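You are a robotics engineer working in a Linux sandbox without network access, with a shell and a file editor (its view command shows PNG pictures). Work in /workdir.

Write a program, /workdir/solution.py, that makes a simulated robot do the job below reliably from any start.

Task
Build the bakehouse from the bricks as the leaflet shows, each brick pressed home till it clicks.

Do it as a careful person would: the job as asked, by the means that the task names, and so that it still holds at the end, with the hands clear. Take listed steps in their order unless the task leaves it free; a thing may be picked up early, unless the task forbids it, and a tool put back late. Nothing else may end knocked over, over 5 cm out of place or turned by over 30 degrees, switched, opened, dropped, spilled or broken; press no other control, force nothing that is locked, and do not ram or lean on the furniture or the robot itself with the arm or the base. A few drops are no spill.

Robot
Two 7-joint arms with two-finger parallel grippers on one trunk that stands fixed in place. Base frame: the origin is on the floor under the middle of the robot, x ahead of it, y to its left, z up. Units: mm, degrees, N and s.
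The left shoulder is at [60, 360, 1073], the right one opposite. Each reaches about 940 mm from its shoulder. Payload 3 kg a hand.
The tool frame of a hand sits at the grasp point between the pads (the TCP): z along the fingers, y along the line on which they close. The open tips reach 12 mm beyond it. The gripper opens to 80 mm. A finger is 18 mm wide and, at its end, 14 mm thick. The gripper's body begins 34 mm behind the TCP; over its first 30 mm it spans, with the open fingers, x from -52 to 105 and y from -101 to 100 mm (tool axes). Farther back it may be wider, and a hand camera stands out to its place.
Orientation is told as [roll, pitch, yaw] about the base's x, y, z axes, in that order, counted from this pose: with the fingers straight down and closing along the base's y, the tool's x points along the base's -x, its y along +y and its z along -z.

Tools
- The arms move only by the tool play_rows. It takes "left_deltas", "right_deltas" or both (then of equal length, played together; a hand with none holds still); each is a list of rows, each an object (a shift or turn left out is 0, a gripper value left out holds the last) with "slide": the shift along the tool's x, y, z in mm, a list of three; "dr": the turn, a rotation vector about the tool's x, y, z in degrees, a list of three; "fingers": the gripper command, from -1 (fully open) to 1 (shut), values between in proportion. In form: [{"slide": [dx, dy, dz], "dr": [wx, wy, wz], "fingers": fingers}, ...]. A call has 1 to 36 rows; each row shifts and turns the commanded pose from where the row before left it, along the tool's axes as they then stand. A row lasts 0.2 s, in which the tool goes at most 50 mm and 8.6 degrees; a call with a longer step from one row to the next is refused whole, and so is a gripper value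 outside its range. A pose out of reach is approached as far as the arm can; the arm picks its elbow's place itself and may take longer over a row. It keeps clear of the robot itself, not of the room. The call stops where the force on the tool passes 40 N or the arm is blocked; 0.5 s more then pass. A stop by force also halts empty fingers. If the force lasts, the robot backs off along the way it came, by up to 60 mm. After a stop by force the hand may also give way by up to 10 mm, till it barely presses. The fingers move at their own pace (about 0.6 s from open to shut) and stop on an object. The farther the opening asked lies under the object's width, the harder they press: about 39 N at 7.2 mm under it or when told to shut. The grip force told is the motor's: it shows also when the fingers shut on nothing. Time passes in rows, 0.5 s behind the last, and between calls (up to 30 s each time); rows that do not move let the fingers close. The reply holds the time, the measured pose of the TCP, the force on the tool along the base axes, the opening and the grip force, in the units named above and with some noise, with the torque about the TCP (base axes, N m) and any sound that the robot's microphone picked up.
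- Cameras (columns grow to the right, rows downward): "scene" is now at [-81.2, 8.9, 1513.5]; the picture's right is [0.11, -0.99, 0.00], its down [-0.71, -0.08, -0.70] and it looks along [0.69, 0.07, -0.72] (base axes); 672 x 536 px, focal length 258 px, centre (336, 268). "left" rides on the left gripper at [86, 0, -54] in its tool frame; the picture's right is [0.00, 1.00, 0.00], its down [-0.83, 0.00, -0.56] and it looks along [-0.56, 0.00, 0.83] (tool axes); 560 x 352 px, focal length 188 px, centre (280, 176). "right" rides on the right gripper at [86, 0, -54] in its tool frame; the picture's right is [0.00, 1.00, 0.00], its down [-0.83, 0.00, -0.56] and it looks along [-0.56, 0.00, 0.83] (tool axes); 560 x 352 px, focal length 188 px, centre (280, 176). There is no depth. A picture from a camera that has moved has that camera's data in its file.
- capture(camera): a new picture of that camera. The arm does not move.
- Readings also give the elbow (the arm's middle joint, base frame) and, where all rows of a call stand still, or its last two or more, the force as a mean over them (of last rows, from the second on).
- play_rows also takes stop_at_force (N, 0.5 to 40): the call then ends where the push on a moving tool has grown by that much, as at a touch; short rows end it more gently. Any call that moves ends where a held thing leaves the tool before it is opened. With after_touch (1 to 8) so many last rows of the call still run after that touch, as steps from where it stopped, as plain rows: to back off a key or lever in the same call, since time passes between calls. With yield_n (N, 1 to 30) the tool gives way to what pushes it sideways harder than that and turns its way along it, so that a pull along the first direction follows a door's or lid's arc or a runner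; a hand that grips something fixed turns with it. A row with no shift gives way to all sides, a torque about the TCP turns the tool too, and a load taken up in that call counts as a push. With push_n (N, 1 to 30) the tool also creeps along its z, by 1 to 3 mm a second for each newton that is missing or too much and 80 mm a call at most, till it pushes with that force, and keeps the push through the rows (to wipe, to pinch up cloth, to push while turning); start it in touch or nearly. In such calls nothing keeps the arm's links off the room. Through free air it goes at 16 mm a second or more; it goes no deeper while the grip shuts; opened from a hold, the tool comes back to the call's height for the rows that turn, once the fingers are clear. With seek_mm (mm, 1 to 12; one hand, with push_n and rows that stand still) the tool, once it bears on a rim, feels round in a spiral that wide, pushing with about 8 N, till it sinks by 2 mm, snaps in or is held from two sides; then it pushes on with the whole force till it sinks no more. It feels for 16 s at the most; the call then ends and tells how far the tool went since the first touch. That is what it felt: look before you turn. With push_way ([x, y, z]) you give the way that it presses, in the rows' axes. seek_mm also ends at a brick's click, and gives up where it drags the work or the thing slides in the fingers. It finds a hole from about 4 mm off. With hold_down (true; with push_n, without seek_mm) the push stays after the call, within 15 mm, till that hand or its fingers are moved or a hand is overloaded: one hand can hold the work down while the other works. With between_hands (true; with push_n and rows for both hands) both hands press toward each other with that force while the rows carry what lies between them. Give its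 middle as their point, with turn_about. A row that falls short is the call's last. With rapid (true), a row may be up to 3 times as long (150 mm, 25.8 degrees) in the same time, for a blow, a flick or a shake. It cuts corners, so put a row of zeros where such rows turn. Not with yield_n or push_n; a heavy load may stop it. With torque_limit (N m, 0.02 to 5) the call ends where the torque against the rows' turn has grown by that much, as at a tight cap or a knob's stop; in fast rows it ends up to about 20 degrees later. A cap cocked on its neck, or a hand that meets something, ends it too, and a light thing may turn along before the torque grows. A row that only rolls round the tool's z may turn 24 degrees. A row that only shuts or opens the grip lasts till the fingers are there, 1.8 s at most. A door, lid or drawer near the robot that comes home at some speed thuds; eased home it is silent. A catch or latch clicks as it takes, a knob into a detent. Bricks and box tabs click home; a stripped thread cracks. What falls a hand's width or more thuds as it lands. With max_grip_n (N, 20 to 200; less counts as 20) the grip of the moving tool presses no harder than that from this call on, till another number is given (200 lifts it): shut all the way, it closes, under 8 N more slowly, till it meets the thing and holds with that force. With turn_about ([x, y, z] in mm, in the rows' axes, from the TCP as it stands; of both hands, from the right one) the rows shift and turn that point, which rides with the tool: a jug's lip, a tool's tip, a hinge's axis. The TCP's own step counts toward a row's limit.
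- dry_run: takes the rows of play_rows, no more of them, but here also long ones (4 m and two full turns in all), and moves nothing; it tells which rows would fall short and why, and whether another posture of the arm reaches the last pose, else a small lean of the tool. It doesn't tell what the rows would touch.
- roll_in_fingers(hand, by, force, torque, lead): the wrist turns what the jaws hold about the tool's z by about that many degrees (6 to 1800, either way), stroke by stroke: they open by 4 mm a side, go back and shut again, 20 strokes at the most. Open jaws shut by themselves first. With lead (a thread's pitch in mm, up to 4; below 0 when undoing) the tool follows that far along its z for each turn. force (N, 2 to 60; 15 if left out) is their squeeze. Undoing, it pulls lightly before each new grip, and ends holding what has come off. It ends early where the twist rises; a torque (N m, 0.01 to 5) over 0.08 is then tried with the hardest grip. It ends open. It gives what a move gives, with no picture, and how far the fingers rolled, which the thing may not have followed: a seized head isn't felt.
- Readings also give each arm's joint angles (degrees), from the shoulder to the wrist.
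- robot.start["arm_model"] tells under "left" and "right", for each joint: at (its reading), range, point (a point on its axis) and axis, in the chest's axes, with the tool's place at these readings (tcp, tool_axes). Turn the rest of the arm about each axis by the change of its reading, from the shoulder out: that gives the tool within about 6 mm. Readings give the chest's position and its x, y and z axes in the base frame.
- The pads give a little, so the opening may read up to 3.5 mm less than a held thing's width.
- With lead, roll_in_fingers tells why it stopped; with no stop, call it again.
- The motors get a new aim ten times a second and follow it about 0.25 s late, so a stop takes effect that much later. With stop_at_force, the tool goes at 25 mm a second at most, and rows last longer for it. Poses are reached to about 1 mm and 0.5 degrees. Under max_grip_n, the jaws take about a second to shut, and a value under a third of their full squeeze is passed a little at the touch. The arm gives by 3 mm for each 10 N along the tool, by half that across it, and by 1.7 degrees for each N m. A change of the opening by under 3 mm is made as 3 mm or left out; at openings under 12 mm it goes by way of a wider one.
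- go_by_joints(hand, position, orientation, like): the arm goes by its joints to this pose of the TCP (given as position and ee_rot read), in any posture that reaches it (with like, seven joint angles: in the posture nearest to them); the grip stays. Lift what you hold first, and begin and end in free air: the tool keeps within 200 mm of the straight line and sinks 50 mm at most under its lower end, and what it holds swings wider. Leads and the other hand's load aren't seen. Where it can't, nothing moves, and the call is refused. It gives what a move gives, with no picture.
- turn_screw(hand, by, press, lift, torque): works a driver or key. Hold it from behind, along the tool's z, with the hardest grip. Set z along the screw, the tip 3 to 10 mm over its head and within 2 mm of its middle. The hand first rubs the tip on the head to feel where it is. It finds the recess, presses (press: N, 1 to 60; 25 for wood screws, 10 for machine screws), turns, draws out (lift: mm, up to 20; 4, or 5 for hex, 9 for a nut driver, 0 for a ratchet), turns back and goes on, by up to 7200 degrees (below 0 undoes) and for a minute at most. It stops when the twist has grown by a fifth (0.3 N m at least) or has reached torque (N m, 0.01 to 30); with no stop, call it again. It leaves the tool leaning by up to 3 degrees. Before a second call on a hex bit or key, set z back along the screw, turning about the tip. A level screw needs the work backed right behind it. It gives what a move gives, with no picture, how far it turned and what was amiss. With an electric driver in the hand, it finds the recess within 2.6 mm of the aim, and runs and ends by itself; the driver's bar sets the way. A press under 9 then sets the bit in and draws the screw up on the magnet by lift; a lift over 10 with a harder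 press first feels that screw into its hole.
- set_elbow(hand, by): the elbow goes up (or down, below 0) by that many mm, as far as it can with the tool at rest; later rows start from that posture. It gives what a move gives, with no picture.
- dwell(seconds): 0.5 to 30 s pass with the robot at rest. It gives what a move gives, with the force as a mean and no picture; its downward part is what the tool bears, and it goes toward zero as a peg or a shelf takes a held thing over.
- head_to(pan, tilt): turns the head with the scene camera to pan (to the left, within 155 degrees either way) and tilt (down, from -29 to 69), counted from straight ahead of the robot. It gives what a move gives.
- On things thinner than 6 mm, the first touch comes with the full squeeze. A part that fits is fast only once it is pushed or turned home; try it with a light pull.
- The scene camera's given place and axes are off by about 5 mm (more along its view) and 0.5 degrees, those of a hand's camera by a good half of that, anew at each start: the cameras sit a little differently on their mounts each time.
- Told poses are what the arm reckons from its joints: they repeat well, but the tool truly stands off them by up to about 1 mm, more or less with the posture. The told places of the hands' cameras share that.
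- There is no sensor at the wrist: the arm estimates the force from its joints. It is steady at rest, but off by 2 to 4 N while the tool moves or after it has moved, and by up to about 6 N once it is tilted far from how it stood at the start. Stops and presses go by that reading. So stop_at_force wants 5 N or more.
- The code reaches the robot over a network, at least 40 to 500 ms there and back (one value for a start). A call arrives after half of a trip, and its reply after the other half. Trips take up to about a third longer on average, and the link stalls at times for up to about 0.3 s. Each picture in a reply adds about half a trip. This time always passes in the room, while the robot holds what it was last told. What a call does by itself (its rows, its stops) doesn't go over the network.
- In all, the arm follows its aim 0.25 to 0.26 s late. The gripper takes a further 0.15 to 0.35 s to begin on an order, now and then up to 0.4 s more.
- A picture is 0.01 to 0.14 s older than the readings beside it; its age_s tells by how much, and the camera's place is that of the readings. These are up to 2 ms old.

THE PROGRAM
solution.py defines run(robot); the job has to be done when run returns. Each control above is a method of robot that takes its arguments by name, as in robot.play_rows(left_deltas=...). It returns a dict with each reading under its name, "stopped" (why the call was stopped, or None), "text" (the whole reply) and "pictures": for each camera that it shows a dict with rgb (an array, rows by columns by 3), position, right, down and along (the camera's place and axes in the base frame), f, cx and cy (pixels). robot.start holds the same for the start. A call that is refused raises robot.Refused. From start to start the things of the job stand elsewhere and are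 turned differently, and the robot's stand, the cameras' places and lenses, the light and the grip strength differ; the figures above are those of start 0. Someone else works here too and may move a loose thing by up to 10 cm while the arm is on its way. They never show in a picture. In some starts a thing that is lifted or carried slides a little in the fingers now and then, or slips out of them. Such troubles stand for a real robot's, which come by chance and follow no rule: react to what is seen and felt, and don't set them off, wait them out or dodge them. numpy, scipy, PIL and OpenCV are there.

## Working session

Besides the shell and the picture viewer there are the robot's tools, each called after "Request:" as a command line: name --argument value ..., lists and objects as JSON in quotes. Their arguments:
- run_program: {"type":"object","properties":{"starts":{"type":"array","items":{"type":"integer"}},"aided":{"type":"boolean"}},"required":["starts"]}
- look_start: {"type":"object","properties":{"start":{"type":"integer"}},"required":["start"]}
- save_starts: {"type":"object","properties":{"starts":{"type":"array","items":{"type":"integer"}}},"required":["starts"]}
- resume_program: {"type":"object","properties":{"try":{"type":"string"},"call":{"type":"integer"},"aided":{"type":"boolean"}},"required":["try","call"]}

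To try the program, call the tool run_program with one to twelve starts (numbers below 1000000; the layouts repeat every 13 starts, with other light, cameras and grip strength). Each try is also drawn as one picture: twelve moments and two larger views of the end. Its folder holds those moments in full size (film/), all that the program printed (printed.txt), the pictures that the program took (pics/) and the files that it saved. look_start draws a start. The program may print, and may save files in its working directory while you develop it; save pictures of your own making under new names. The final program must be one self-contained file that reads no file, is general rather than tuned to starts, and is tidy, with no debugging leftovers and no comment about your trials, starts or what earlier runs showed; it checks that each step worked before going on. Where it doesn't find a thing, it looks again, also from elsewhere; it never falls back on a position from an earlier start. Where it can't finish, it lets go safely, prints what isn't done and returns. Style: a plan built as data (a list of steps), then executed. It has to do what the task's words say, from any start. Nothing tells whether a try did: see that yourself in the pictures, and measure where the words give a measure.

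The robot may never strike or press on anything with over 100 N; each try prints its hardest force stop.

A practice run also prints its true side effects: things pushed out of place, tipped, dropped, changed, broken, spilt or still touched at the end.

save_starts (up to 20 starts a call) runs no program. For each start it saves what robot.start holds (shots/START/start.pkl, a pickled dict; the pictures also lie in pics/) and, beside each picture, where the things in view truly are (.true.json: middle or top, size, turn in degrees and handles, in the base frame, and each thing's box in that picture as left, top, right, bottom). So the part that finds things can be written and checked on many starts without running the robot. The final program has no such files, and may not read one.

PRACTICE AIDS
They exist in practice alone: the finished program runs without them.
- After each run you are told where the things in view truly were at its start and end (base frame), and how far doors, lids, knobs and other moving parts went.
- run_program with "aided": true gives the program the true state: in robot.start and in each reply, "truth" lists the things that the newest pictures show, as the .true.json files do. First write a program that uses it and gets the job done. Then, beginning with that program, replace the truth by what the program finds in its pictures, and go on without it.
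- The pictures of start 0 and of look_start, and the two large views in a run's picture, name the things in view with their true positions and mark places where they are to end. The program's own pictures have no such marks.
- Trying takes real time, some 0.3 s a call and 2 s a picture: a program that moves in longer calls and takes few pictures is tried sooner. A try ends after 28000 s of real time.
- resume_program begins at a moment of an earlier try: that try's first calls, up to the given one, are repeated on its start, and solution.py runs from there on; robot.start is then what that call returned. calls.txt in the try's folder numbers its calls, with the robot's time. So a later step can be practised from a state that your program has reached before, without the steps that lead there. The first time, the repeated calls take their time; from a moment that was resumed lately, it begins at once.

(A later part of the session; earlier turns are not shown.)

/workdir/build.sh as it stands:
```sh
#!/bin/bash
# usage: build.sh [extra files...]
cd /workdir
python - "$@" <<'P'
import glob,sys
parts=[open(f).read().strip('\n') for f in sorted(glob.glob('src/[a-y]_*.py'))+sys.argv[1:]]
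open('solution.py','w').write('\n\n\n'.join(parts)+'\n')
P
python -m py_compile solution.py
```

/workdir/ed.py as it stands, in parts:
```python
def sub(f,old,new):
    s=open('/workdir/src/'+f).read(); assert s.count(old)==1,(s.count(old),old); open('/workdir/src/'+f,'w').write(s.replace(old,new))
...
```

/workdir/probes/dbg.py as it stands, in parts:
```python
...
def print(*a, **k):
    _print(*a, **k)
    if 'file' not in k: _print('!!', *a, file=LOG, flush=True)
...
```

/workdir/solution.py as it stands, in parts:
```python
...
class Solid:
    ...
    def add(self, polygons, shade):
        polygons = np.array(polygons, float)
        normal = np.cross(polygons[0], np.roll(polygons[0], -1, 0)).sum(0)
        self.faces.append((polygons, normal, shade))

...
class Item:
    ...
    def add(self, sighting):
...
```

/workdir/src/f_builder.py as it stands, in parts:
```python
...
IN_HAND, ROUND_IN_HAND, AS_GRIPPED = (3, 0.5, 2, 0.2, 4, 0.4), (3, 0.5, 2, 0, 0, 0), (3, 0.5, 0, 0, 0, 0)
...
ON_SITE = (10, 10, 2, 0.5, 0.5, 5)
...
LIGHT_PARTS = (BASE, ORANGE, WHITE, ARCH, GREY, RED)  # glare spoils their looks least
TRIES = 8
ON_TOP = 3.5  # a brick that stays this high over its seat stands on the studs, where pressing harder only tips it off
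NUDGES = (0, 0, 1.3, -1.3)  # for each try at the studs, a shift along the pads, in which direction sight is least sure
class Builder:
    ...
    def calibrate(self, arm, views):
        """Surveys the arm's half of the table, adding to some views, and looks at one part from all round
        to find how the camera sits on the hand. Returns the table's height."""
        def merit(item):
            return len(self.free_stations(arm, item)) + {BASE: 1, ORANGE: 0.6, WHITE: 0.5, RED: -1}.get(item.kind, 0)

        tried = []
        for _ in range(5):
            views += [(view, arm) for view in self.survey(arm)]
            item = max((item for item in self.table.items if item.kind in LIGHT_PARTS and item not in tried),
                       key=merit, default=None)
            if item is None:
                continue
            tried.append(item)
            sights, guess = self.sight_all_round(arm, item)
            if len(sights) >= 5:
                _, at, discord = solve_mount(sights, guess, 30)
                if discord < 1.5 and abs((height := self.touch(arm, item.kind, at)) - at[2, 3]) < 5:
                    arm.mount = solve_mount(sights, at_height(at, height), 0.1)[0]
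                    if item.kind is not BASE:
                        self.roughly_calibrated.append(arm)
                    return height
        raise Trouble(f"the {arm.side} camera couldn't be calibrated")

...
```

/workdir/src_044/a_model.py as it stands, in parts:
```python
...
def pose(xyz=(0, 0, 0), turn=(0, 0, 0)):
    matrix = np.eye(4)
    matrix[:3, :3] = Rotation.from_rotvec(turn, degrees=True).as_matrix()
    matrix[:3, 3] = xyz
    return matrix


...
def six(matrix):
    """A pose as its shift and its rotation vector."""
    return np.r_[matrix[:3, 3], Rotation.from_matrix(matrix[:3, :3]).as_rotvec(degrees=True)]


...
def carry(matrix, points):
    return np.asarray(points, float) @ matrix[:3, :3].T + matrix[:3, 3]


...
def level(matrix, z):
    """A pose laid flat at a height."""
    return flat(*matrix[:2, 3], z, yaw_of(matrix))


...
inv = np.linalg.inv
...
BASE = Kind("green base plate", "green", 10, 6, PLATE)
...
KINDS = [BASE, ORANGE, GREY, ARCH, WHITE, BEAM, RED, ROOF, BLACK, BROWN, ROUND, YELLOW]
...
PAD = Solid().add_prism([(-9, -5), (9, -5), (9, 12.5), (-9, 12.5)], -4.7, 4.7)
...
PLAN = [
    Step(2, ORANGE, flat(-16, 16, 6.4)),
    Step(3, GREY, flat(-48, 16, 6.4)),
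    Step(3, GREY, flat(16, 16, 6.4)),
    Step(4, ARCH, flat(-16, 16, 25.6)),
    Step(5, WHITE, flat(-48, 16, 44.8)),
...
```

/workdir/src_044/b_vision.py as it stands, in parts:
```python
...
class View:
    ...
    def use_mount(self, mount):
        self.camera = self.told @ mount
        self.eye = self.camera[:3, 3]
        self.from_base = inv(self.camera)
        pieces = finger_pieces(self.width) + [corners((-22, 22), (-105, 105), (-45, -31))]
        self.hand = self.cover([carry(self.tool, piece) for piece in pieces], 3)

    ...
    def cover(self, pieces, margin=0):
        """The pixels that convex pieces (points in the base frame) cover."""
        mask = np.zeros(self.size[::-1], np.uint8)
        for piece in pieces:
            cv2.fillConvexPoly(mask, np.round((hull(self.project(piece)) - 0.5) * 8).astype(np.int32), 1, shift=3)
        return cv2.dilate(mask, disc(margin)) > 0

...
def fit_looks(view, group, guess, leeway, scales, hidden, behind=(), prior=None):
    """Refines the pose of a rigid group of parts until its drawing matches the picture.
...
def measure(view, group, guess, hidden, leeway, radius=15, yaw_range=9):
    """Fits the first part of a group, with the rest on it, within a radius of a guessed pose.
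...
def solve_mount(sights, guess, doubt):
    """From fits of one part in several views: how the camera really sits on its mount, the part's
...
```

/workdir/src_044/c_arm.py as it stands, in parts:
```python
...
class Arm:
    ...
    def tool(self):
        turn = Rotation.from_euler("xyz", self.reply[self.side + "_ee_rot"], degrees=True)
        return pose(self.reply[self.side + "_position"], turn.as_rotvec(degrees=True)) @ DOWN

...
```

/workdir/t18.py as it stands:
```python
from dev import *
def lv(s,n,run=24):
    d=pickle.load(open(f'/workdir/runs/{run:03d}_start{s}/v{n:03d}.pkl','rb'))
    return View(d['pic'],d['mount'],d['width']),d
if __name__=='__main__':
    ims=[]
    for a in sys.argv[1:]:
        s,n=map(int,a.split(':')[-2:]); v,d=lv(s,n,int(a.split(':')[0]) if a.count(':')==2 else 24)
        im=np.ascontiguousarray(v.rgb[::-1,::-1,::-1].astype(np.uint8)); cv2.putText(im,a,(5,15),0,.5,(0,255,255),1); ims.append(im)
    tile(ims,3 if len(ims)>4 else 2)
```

```bash
cd /workdir; export OMP_NUM_THREADS=1 OPENBLAS_NUM_THREADS=1; cat > t54.py <<'P'
from t18 import *
def sights_of(run,s,ns):
    out=[];guess=None
    for n in ns:
        v,d=lv(s,n,run)
        guess=d['base'] if guess is None else guess
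        f=measure(v,[(BASE,np.eye(4))],guess,v.blind,(10,10,10,.5,.5,10),25,15)
        if f: out.append((v,f)); 
        if f and f.misfit<.7: guess=level(f.pose,guess[2,3])
    return out,guess
K={k.name:k for k in KINDS}
def check(run,s,ns,mount):
    res=[]
    for n in ns:
        v,d=lv(s,n,run); v.use_mount(mount)
        kind,at,gr=K[d['load'][0]],d['load'][1],d['load'][2]
        grp=[(BASE,np.eye(4))]+[(st.kind,st.at) for st in PLAN[:d['built']]]
        hidden=v.blind|v.cover([carry(v.tool@at,kind.box)],4)
        fits=[f for r in (15,0) if (f:=measure(v,grp,d['base'],hidden,ON_SITE,r))]
        h=min(fits,key=lambda f:f.misfit).pose
        behind=[(o,h@a) for o,a in grp]+[(PAD,v.tool@pose((0,sd*(kind.half[1]+4.7),0))) for sd in (-1,1)]
        f=fit_looks(v,[(kind,np.eye(4))],v.tool@gr,IN_HAND,(2.2,1.5,1,.8,.7),np.zeros_like(v.hand),behind,v.tool@gr)
        res.append((h[2,3]-d['table'],*six(inv(v.tool@gr)@f.pose)[[0,2]],f.misfit))
    print(np.array(res).T)
if __name__=='__main__':
    S,g=sights_of(45,239,range(30,36)); print([round(float(f.misfit),2) for _,f in S])
    later=[45,50,59,72,81,89]
    check(45,239,later,lv(239,45,45)[1]['mount'])
    for lim in (.7,.9):
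        m,at,dc=solve_mount([x for x in S if x[1].misfit<lim],g,.1); print(lim,six(m),dc)
        check(45,239,later,m)
    for run,s,ns in [(45,225,range(45,51)),(45,233,range(30,36)),(45,233,range(36,42))]:
        S,g=sights_of(run,s,ns); print(s,[round(float(f.misfit),2) for _,f in S])
        for lim in (.5,.6,.7,.9):
            T=[x for x in S if x[1].misfit<lim]
            m,at,dc=solve_mount(T,g,.1); print('  ',lim,len(T),six(m),round(dc,2))
P
python t54.py
```

```text
[0.71, 0.46, 0.57, 0.71, 0.34, 0.35]
[[-1.88 -2.14 -2.02 -2.62  0.71  0.24]
 [ 1.55  0.53  1.31  0.93 -1.45  2.26]
 [-2.76 -2.03 -2.3  -3.08 -3.08 -3.61]
 [ 0.45  0.67  0.56  0.58  0.63  0.58]]
0.7 [-3.71  1.56  4.93  0.03 -0.21 -0.05] 0.4653786153364198
[[ 0.21 -0.01  0.06 -0.11  0.67  2.51]
 [ 0.25 -0.68  0.28  0.67 -0.27  1.18]
 [-0.55 -0.3  -0.26 -1.06 -0.93 -1.49]
 [ 0.47  0.57  0.56  0.59  0.63  0.62]]
0.9 [-3.65  1.52  4.88  0.05 -0.21 -0.04] 1.7175168805507366
[[ 0.22 -0.01  0.07 -0.07  0.62  2.11]
 [ 0.37 -0.77  0.16  0.37 -0.09  0.97]
 [-0.66 -0.29 -0.29 -0.87 -0.88 -1.42]
 [ 0.46  0.57  0.56  0.59  0.63  0.62]]
225 [0.43, 0.62, 0.45, 0.77, 0.32, 0.33]
   0.5 4 [-2.48 -2.65 -1.86  0.21 -0.06  0.02] 0.34
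   0.6 4 [-2.48 -2.65 -1.86  0.21 -0.06  0.02] 0.34
   0.7 5 [-2.56 -2.73 -1.93  0.15 -0.02  0.03] 0.84
   0.9 6 [-2.5  -2.7  -2.03  0.14 -0.05  0.01] 0.9
233 [0.72, 0.4, 0.59, 0.46, 0.33, 0.37]
   0.5 4 [-2.9  -1.05 -4.13 -0.1  -0.06  0.04] 0.37
   0.6 5 [-2.86 -0.99 -4.24 -0.11 -0.07  0.04] 0.5
   0.7 5 [-2.86 -0.99 -4.24 -0.11 -0.07  0.04] 0.5
   0.9 6 [-2.96 -0.84 -4.34 -0.07 -0.02  0.04] 0.64
233 [0.62, 0.71, 0.67, 0.42, 0.37, 0.55]
   0.5 2 [-1.75 -0.76  5.02  0.26 -0.12 -0.02] 0.33
   0.6 3 [-1.75 -0.89  5.18  0.21 -0.14 -0.04] 0.39
   0.7 5 [-1.71 -0.48  4.97  0.36 -0.17 -0.03] 0.7
   0.9 6 [-1.62 -0.25  5.09  0.45 -0.19 -0.06] 1.13
```

```bash
cd /workdir; cat > /tmp/e3.py <<'P'
import sys; sys.path.insert(0,'/workdir')
from ed import *
f='f_builder.py'
sub(f,'''        if len(sights) >= 5:
            mount, at, discord = solve_mount(sights, guess, 0.1)
            if discord < 1.1:
''','''        if len(sights) >= 4:
            mount, at, discord = solve_mount(sights, guess, 0.1)
            if discord < DISCORD:
''')
sub(f,'if discord < 1.5 and abs(','if discord < DISCORD and abs(')
sub(f,'''TRIES = 8
''','''DISCORD = 1.5  # views of a part that disagree more than this are no good for calibrating
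TRIES = 8
''')
P
python /tmp/e3.py; cat src/a_model.py; sed -n 1,46p src/b_vision.py; sed -n 505,552p src/b_vision.py
```

```text
"""Builds the brick bakehouse of the leaflet with two arms and their hand cameras.

Units are mm and degrees. A pose is a 4 x 4 matrix. A part's frame sits in the middle of its
underside, x along its length (down the slope, if it has one) and z up.
"""
from collections import Counter, namedtuple
from functools import lru_cache
from itertools import product

import cv2
import numpy as np
from scipy.optimize import least_squares, linear_sum_assignment
from scipy.spatial import ConvexHull
from scipy.spatial.transform import Rotation

# ------------------------------------------------------------------------------------------
# Geometry


def pose(xyz=(0, 0, 0), turn=(0, 0, 0)):
    matrix = np.eye(4)
    matrix[:3, :3] = Rotation.from_rotvec(turn, degrees=True).as_matrix()
    matrix[:3, 3] = xyz
    return matrix


def flat(x, y, z, yaw=0.0):
    return pose((x, y, z), (0, 0, yaw))


def six(matrix):
    """A pose as its shift and its rotation vector."""
    return np.r_[matrix[:3, 3], Rotation.from_matrix(matrix[:3, :3]).as_rotvec(degrees=True)]


def shifted(matrix, by):
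    return pose(by) @ matrix


def at_height(matrix, z):
    return shifted(matrix, (0, 0, z - matrix[2, 3]))


def carry(matrix, points):
    return np.asarray(points, float) @ matrix[:3, :3].T + matrix[:3, 3]


def yaw_of(matrix):
    return np.degrees(np.arctan2(matrix[1, 0], matrix[0, 0]))


def level(matrix, z):
    """A pose laid flat at a height."""
    return flat(*matrix[:2, 3], z, yaw_of(matrix))


def wrap(angle, period=360.0):
    return (angle + period / 2) % period - period / 2


def corners(xs, ys, zs):
    return np.array([(x, y, z) for x in xs for y in ys for z in zs], float)


def hull(points):
    return cv2.convexHull(np.asarray(points, np.float32)[:, :2].copy())[:, 0]


inv = np.linalg.inv
norm = np.linalg.norm

# ------------------------------------------------------------------------------------------
# The parts

PITCH, BRICK, PLATE, PLAY, LIP = 16.0, 19.2, 6.4, 0.2, 6.7
STUD_HEIGHT, STUD_RADIUS, HOLE_RADIUS, HOLE_DEPTH = 4.2, 4.68, 2.85, 3.8
WALL, TUBE_RADIUS = 3.0, 6.6
TOP, SIDES, SLANT, STUD_WALLS, STUD_TOP, HOLE_WALL, HOLE_FLOOR, HOLLOW, SHADES = 0, 1, 5, 6, 10, 11, 12, 13, 14
CIRCLE = np.array([(np.cos(a), np.sin(a), 0) for a in np.linspace(0, 2 * np.pi, 17)])


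class Solid:
    """Faces in drawing order, each with the number of the shade it takes."""

    def __init__(self):
        self.faces = []
        self.holes = np.zeros((0, 3))

    def add(self, polygons, shade):
        polygons = np.array(polygons, float)
        normal = np.cross(polygons[0], np.roll(polygons[0], -1, 0)).sum(0)
        self.faces.append((polygons, normal, shade))

    def add_prism(self, profile, y0, y1):
        """A profile in x and z, anticlockwise, drawn out along y."""
        edges = list(zip(profile, profile[1:] + profile[:1]))
        for (x0, z0), (x1, z1) in sorted(edges, key=lambda e: -e[1][0] + e[0][0]):
            shade = (SIDES + 2 + (z1 > z0) if x0 == x1 else TOP if z0 == z1 and x1 < x0 else SLANT)
            self.add([[(x0, y0, z0), (x0, y1, z0), (x1, y1, z1), (x1, y0, z1)]], shade)
        self.add([[(x, y0, z) for x, z in profile]], SIDES)
        self.add([[(x, y1, z) for x, z in profile[::-1]]], SIDES + 1)
        return self

    def add_cylinders(self, feet, radius, height, wall_shade, top_shade):
        rim, up = feet[:, None] + CIRCLE * radius, np.array([0, 0, height])
        for i in range(16):
            self.add(np.stack([rim[:, i], rim[:, i + 1], rim[:, i + 1] + up, rim[:, i] + up], 1),
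                     wall_shade + i // 4)
        self.add(rim[:, :-1] + up, top_shade)


class Kind(Solid):
    """One kind of part: its looks and its measures."""

    def __init__(self, name, colour, long, wide, height, form="block"):
        super().__init__()
        self.name, self.colour, self.height, self.form = name, colour, height, form
        self.half = a, b = long * PITCH / 2 - PLAY, wide * PITCH / 2 - PLAY
        self.shape = (long, wide, height, form)
        self.period = {"slope": 360, "round": 30}.get(form, 90 if long == wide else 180)
        columns = 1 if form == "slope" else long
        studs = np.array([((i - (long - 1) / 2) * PITCH, (j - (wide - 1) / 2) * PITCH, height)
                          for i in range(columns) for j in range(wide)])
        if form == "round":
            self.add_cylinders(np.zeros((1, 3)), a, height, SIDES, TOP)
        else:
            profile = [(-a, 0), (a, 0), (a, height), (-a, height)]
            if form == "slope":
                profile[2:3] = [(a, LIP), (PITCH - PLAY - a, height)]
            if form == "arch":
                profile[1:1] = [(-32 * np.cos(t), 12.8 * np.sin(t)) for t in np.linspace(0, np.pi, 11)]
            self.add_prism(profile, -b, b)
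        self.add_underside(long)
        self.add_cylinders(studs, STUD_RADIUS, STUD_HEIGHT, STUD_WALLS, STUD_TOP)
        self.holes = studs + (0, 0, STUD_HEIGHT)
        self.add(self.holes[:, None] + CIRCLE[:-1] * HOLE_RADIUS, HOLE_WALL)
        points = np.concatenate([polygons.reshape(-1, 3) for polygons, _, _ in self.faces])
        self.shell = points[ConvexHull(points).vertices]
        top = height + STUD_HEIGHT
        self.crown = np.array([10.5 - a if form == "slope" else 0, 0, top])  # where finger tips rest on its studs
        self.ends = [] if long < 3 else [(14, 0, 14)] if form == "slope" else [(-32, 0, top), (32, 0, top)]
        self.box = corners((-a, a), (-b, b), (0, top))
        low, ridge = (LIP + 1, 13 - a) if form == "slope" else (top, 0)
        self.column = np.array([(x, y, z) for y in (-b, b)
                                for x, z in ((-a, -200), (a, -200), (a, low), (ridge, top), (-a, top))])
        self.slant = np.array([top - low, 0, a - ridge]) / np.hypot(top - low, a - ridge)

    def add_underside(self, long):
        a, b = self.half
        if self.form == "round":
            self.add([CIRCLE[:0:-1] * a], SLANT)
            self.add([CIRCLE[:0:-1] * STUD_RADIUS], HOLLOW)
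        elif self.form != "arch":
            tubes = np.array([((i + 1 - long / 2) * PITCH, 0, 0) for i in range(long - 1)])[:, None]
            self.add([[(x * (a - WALL), y * (b - WALL), 0) for x, y in ((-1, -1), (-1, 1), (1, 1), (1, -1))]], HOLLOW)
            self.add(tubes + CIRCLE[:0:-1] * TUBE_RADIUS, SLANT)
            self.add(tubes + CIRCLE[:0:-1] * STUD_RADIUS, HOLLOW)

    @property
    def middle(self):
        return self.box.mean(0)

    def stances(self, at):
        """The poses in which the part looks just as it does in the given one."""
        return [at @ flat(0, 0, 0, yaw) for yaw in range(0, 360, self.period)]


BASE = Kind("green base plate", "green", 10, 6, PLATE)
ORANGE = Kind("orange plate", "orange", 2, 2, PLATE)
GREY = Kind("grey brick", "neutral", 2, 2, BRICK)
ARCH = Kind("white arch", "neutral", 6, 2, BRICK, "arch")
WHITE = Kind("white brick", "neutral", 2, 2, BRICK)
BEAM = Kind("long brown plate", "brown", 8, 2, PLATE)
RED = Kind("red brick", "red", 2, 2, BRICK)
ROOF = Kind("red slope", "red", 3, 2, BRICK, "slope")
BLACK = Kind("black brick", "neutral", 2, 2, BRICK)
BROWN = Kind("brown brick", "brown", 2, 2, BRICK)
ROUND = Kind("white round brick", "neutral", 1, 1, BRICK, "round")
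YELLOW = Kind("yellow slope", "yellow", 2, 2, BRICK, "slope")
KINDS = [BASE, ORANGE, GREY, ARCH, WHITE, BEAM, RED, ROOF, BLACK, BROWN, ROUND, YELLOW]
UNKNOWN = Kind("unknown thing", None, 3, 3, 30)
PAD = Solid().add_prism([(-9, -5), (9, -5), (9, 12.5), (-9, 12.5)], -4.7, 4.7)

# ------------------------------------------------------------------------------------------
# The plan: the leaflet's steps on the base plate, each part with its pose in the plate's frame

Step = namedtuple("Step", "number kind at")
PLAN = [
    Step(2, ORANGE, flat(-16, 16, 6.4)),
    Step(3, GREY, flat(-48, 16, 6.4)),
    Step(3, GREY, flat(16, 16, 6.4)),
    Step(4, ARCH, flat(-16, 16, 25.6)),
    Step(5, WHITE, flat(-48, 16, 44.8)),
    Step(5, WHITE, flat(16, 16, 44.8)),
    Step(6, BEAM, flat(-16, 16, 64.0)),
    Step(7, RED, flat(-16, 16, 70.4)),
    Step(7, ROOF, flat(-56, 16, 70.4, 180)),
    Step(7, ROOF, flat(24, 16, 70.4)),
    Step(8, BLACK, flat(-16, 16, 89.6)),
    Step(9, BROWN, flat(64, -32, 6.4)),
    Step(10, ROUND, flat(-8, 24, 108.8)),
    Step(10, YELLOW, flat(64, -32, 25.6)),
]

# ------------------------------------------------------------------------------------------
# Pictures

CAMERA_IN_TOOL = pose((86.3, 0, -54.1)) @ pose(turn=(0, 0, 90)) @ pose(turn=(-34.2, 0, 0))
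TABLE, GREENISH, NEUTRAL, REDDISH, WARM = range(1, 6)
ON_TABLE = (10, 10, 1, 0, 0, 10)
FINE = 4  # drawings are made this many times finer than the picture


def blur(image, sigma):
    return cv2.GaussianBlur(image, (0, 0), sigma)


def weighted_blur(image, weight, sigma):
    weight = weight.astype(np.float32)
    return blur(image * weight[..., None], sigma) / (blur(weight, sigma)[..., None] + 1e-12)


def disc(radius):
    return cv2.getStructuringElement(cv2.MORPH_ELLIPSE, (2 * int(radius) + 1,) * 2)


def grown(mask, radius):
    return cv2.dilate(np.uint8(mask), disc(radius)) > 0


def opened(mask, radius):
    return cv2.morphologyEx(np.uint8(mask), cv2.MORPH_OPEN, disc(radius)) > 0


def pixels_of(mask):
    return cv2.findNonZero(np.uint8(mask))[:, 0] + 0.5


def finger_pieces(width):
    """Convex pieces that cover both fingers, in the tool frame."""
    pieces = []
    for side in (-1, 1):
        def ys(inner, outer):
            return side * (width / 2 + inner), side * (width / 2 + outer)
        pieces += [corners((-9.5, 9.5), ys(0, 14.5), (-5.5, 13)),
                   np.r_[corners((-10, 10), ys(8, 15), (-5,)), corners((-12, 12), ys(17, 27), (-22,))],
                   corners((-12, 12), ys(10, 27), (-40, -19))]
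    return pieces


        return places

    def outlines(self, place):
        """The poses round a place, clearly unlike each other, in which the stray's outline fits the views."""
        kind = self.kind
        ball = place + (norm(kind.middle - kind.box[0]) + 6) * Rotation.create_group("I").apply((0, 0.3, 0.95))
        patches = [(sign > 0) & view.cover([ball]) for view, sign in zip(self.views, self.signs)]
        rims = [(view, rim_between(grown(patch, 1) & (sign >= 0), sign < 0)[::3])
                for view, patch, sign in zip(self.views, patches, self.signs)]

        def overlap(at):
            drawn = [view.parts_cover([(kind, at)]) & (sign != 0) for view, sign in zip(self.views, self.signs)]
            return np.logical_and(drawn, patches).sum() / (np.logical_or(drawn, patches).sum() + 1)

        turns = [(0, pitch, 0) for pitch in range(0, 360 if kind.form == "slope" else 181, 45)]
        turns += [(90, 0, 0), (-90, 0, 0)] * (kind.period > 90)
        starts = [flat(*place, yaw) @ pose(turn=turn) @ pose(-kind.middle)
                  for turn in turns for yaw in range(0, 360, 30)]
        fits = [fit_rims(kind, rims, at, (10, 10, 10, 30, 30, 30)) for at in sorted(starts, key=overlap)[-40:]]
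        fits = sorted(((overlap(at), at) for at in fits), key=lambda fit: -fit[0])
        poses = []
        for score, at in fits:
            stances = [stance for other in poses for stance in kind.stances(other)]
            if score > max(0.6, fits[0][0] - 0.1) and all(norm(six(inv(stance) @ at)[3:]) > 25 for stance in stances):
                poses.append(at)
        return poses[:8]

    def fit(self, place):
        """The stray's pose round a place; which way up it lies is told by its looks. None if nothing fits."""
        hidden = [view.blind | view.parts_cover(self.parts, 2) & (sign <= 0)
                  for view, sign in zip(self.views, self.signs)]
        best = (np.inf, None)
        for at in self.outlines(place):
            for scales in ((1.8, 1.2), (0.9,)):
                fits = []
                for view, mask in zip(self.views, hidden):
                    fits.append(fit_looks(view, [(self.kind, np.eye(4))], at, (1, 1, 1, 2, 2, 2), scales, mask))
                    at = fits[-1].pose
            misfit = np.mean([fit.misfit for fit in fits]) - 0.03 * (at[2, 2] > 0.98)
            best = min(best, (misfit, at), key=lambda option: option[0])
        return best[1]

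    def locate(self, place):
        """The stray's pose near a roughly known place; None if it isn't there."""
        places = self.trace(place + np.mgrid[-45:46:3, -45:46:3, -21:22:3].reshape(3, -1).T)
        return next((at for place in places if (at := self.fit(place)) is not None), None)
```

```bash
cd /workdir; ./build.sh; awk 'length > 120' solution.py; python - <<'P'
import ast,re,collections
s=open('/workdir/solution.py').read(); t=ast.parse(s)
names=set()
for n in ast.walk(t):
    if isinstance(n,(ast.FunctionDef,ast.ClassDef)): names.add(n.name)
    if isinstance(n,ast.Name) and isinstance(n.ctx,ast.Store): names.add(n.id)
    if isinstance(n,ast.Attribute) and isinstance(n.ctx,ast.Store): names.add(n.attr)
    if isinstance(n,ast.alias): names.add((n.asname or n.name).split('.')[-1])
    if isinstance(n,ast.arg): names.add(n.arg)
c=collections.Counter(re.findall(r'\w+',s))
print([n for n in names if c[n]<2])
print(re.findall(r'.*(?:open\(|pickle|truth|debug|TODO|trial|\bstart \d).*',s))
P
rm -rf src_046; cp -r src src_046; cp solution.py /workdir/work/final_046.py; wc -l solution.py
```

```text
[]
[]
2218 solution.py
```

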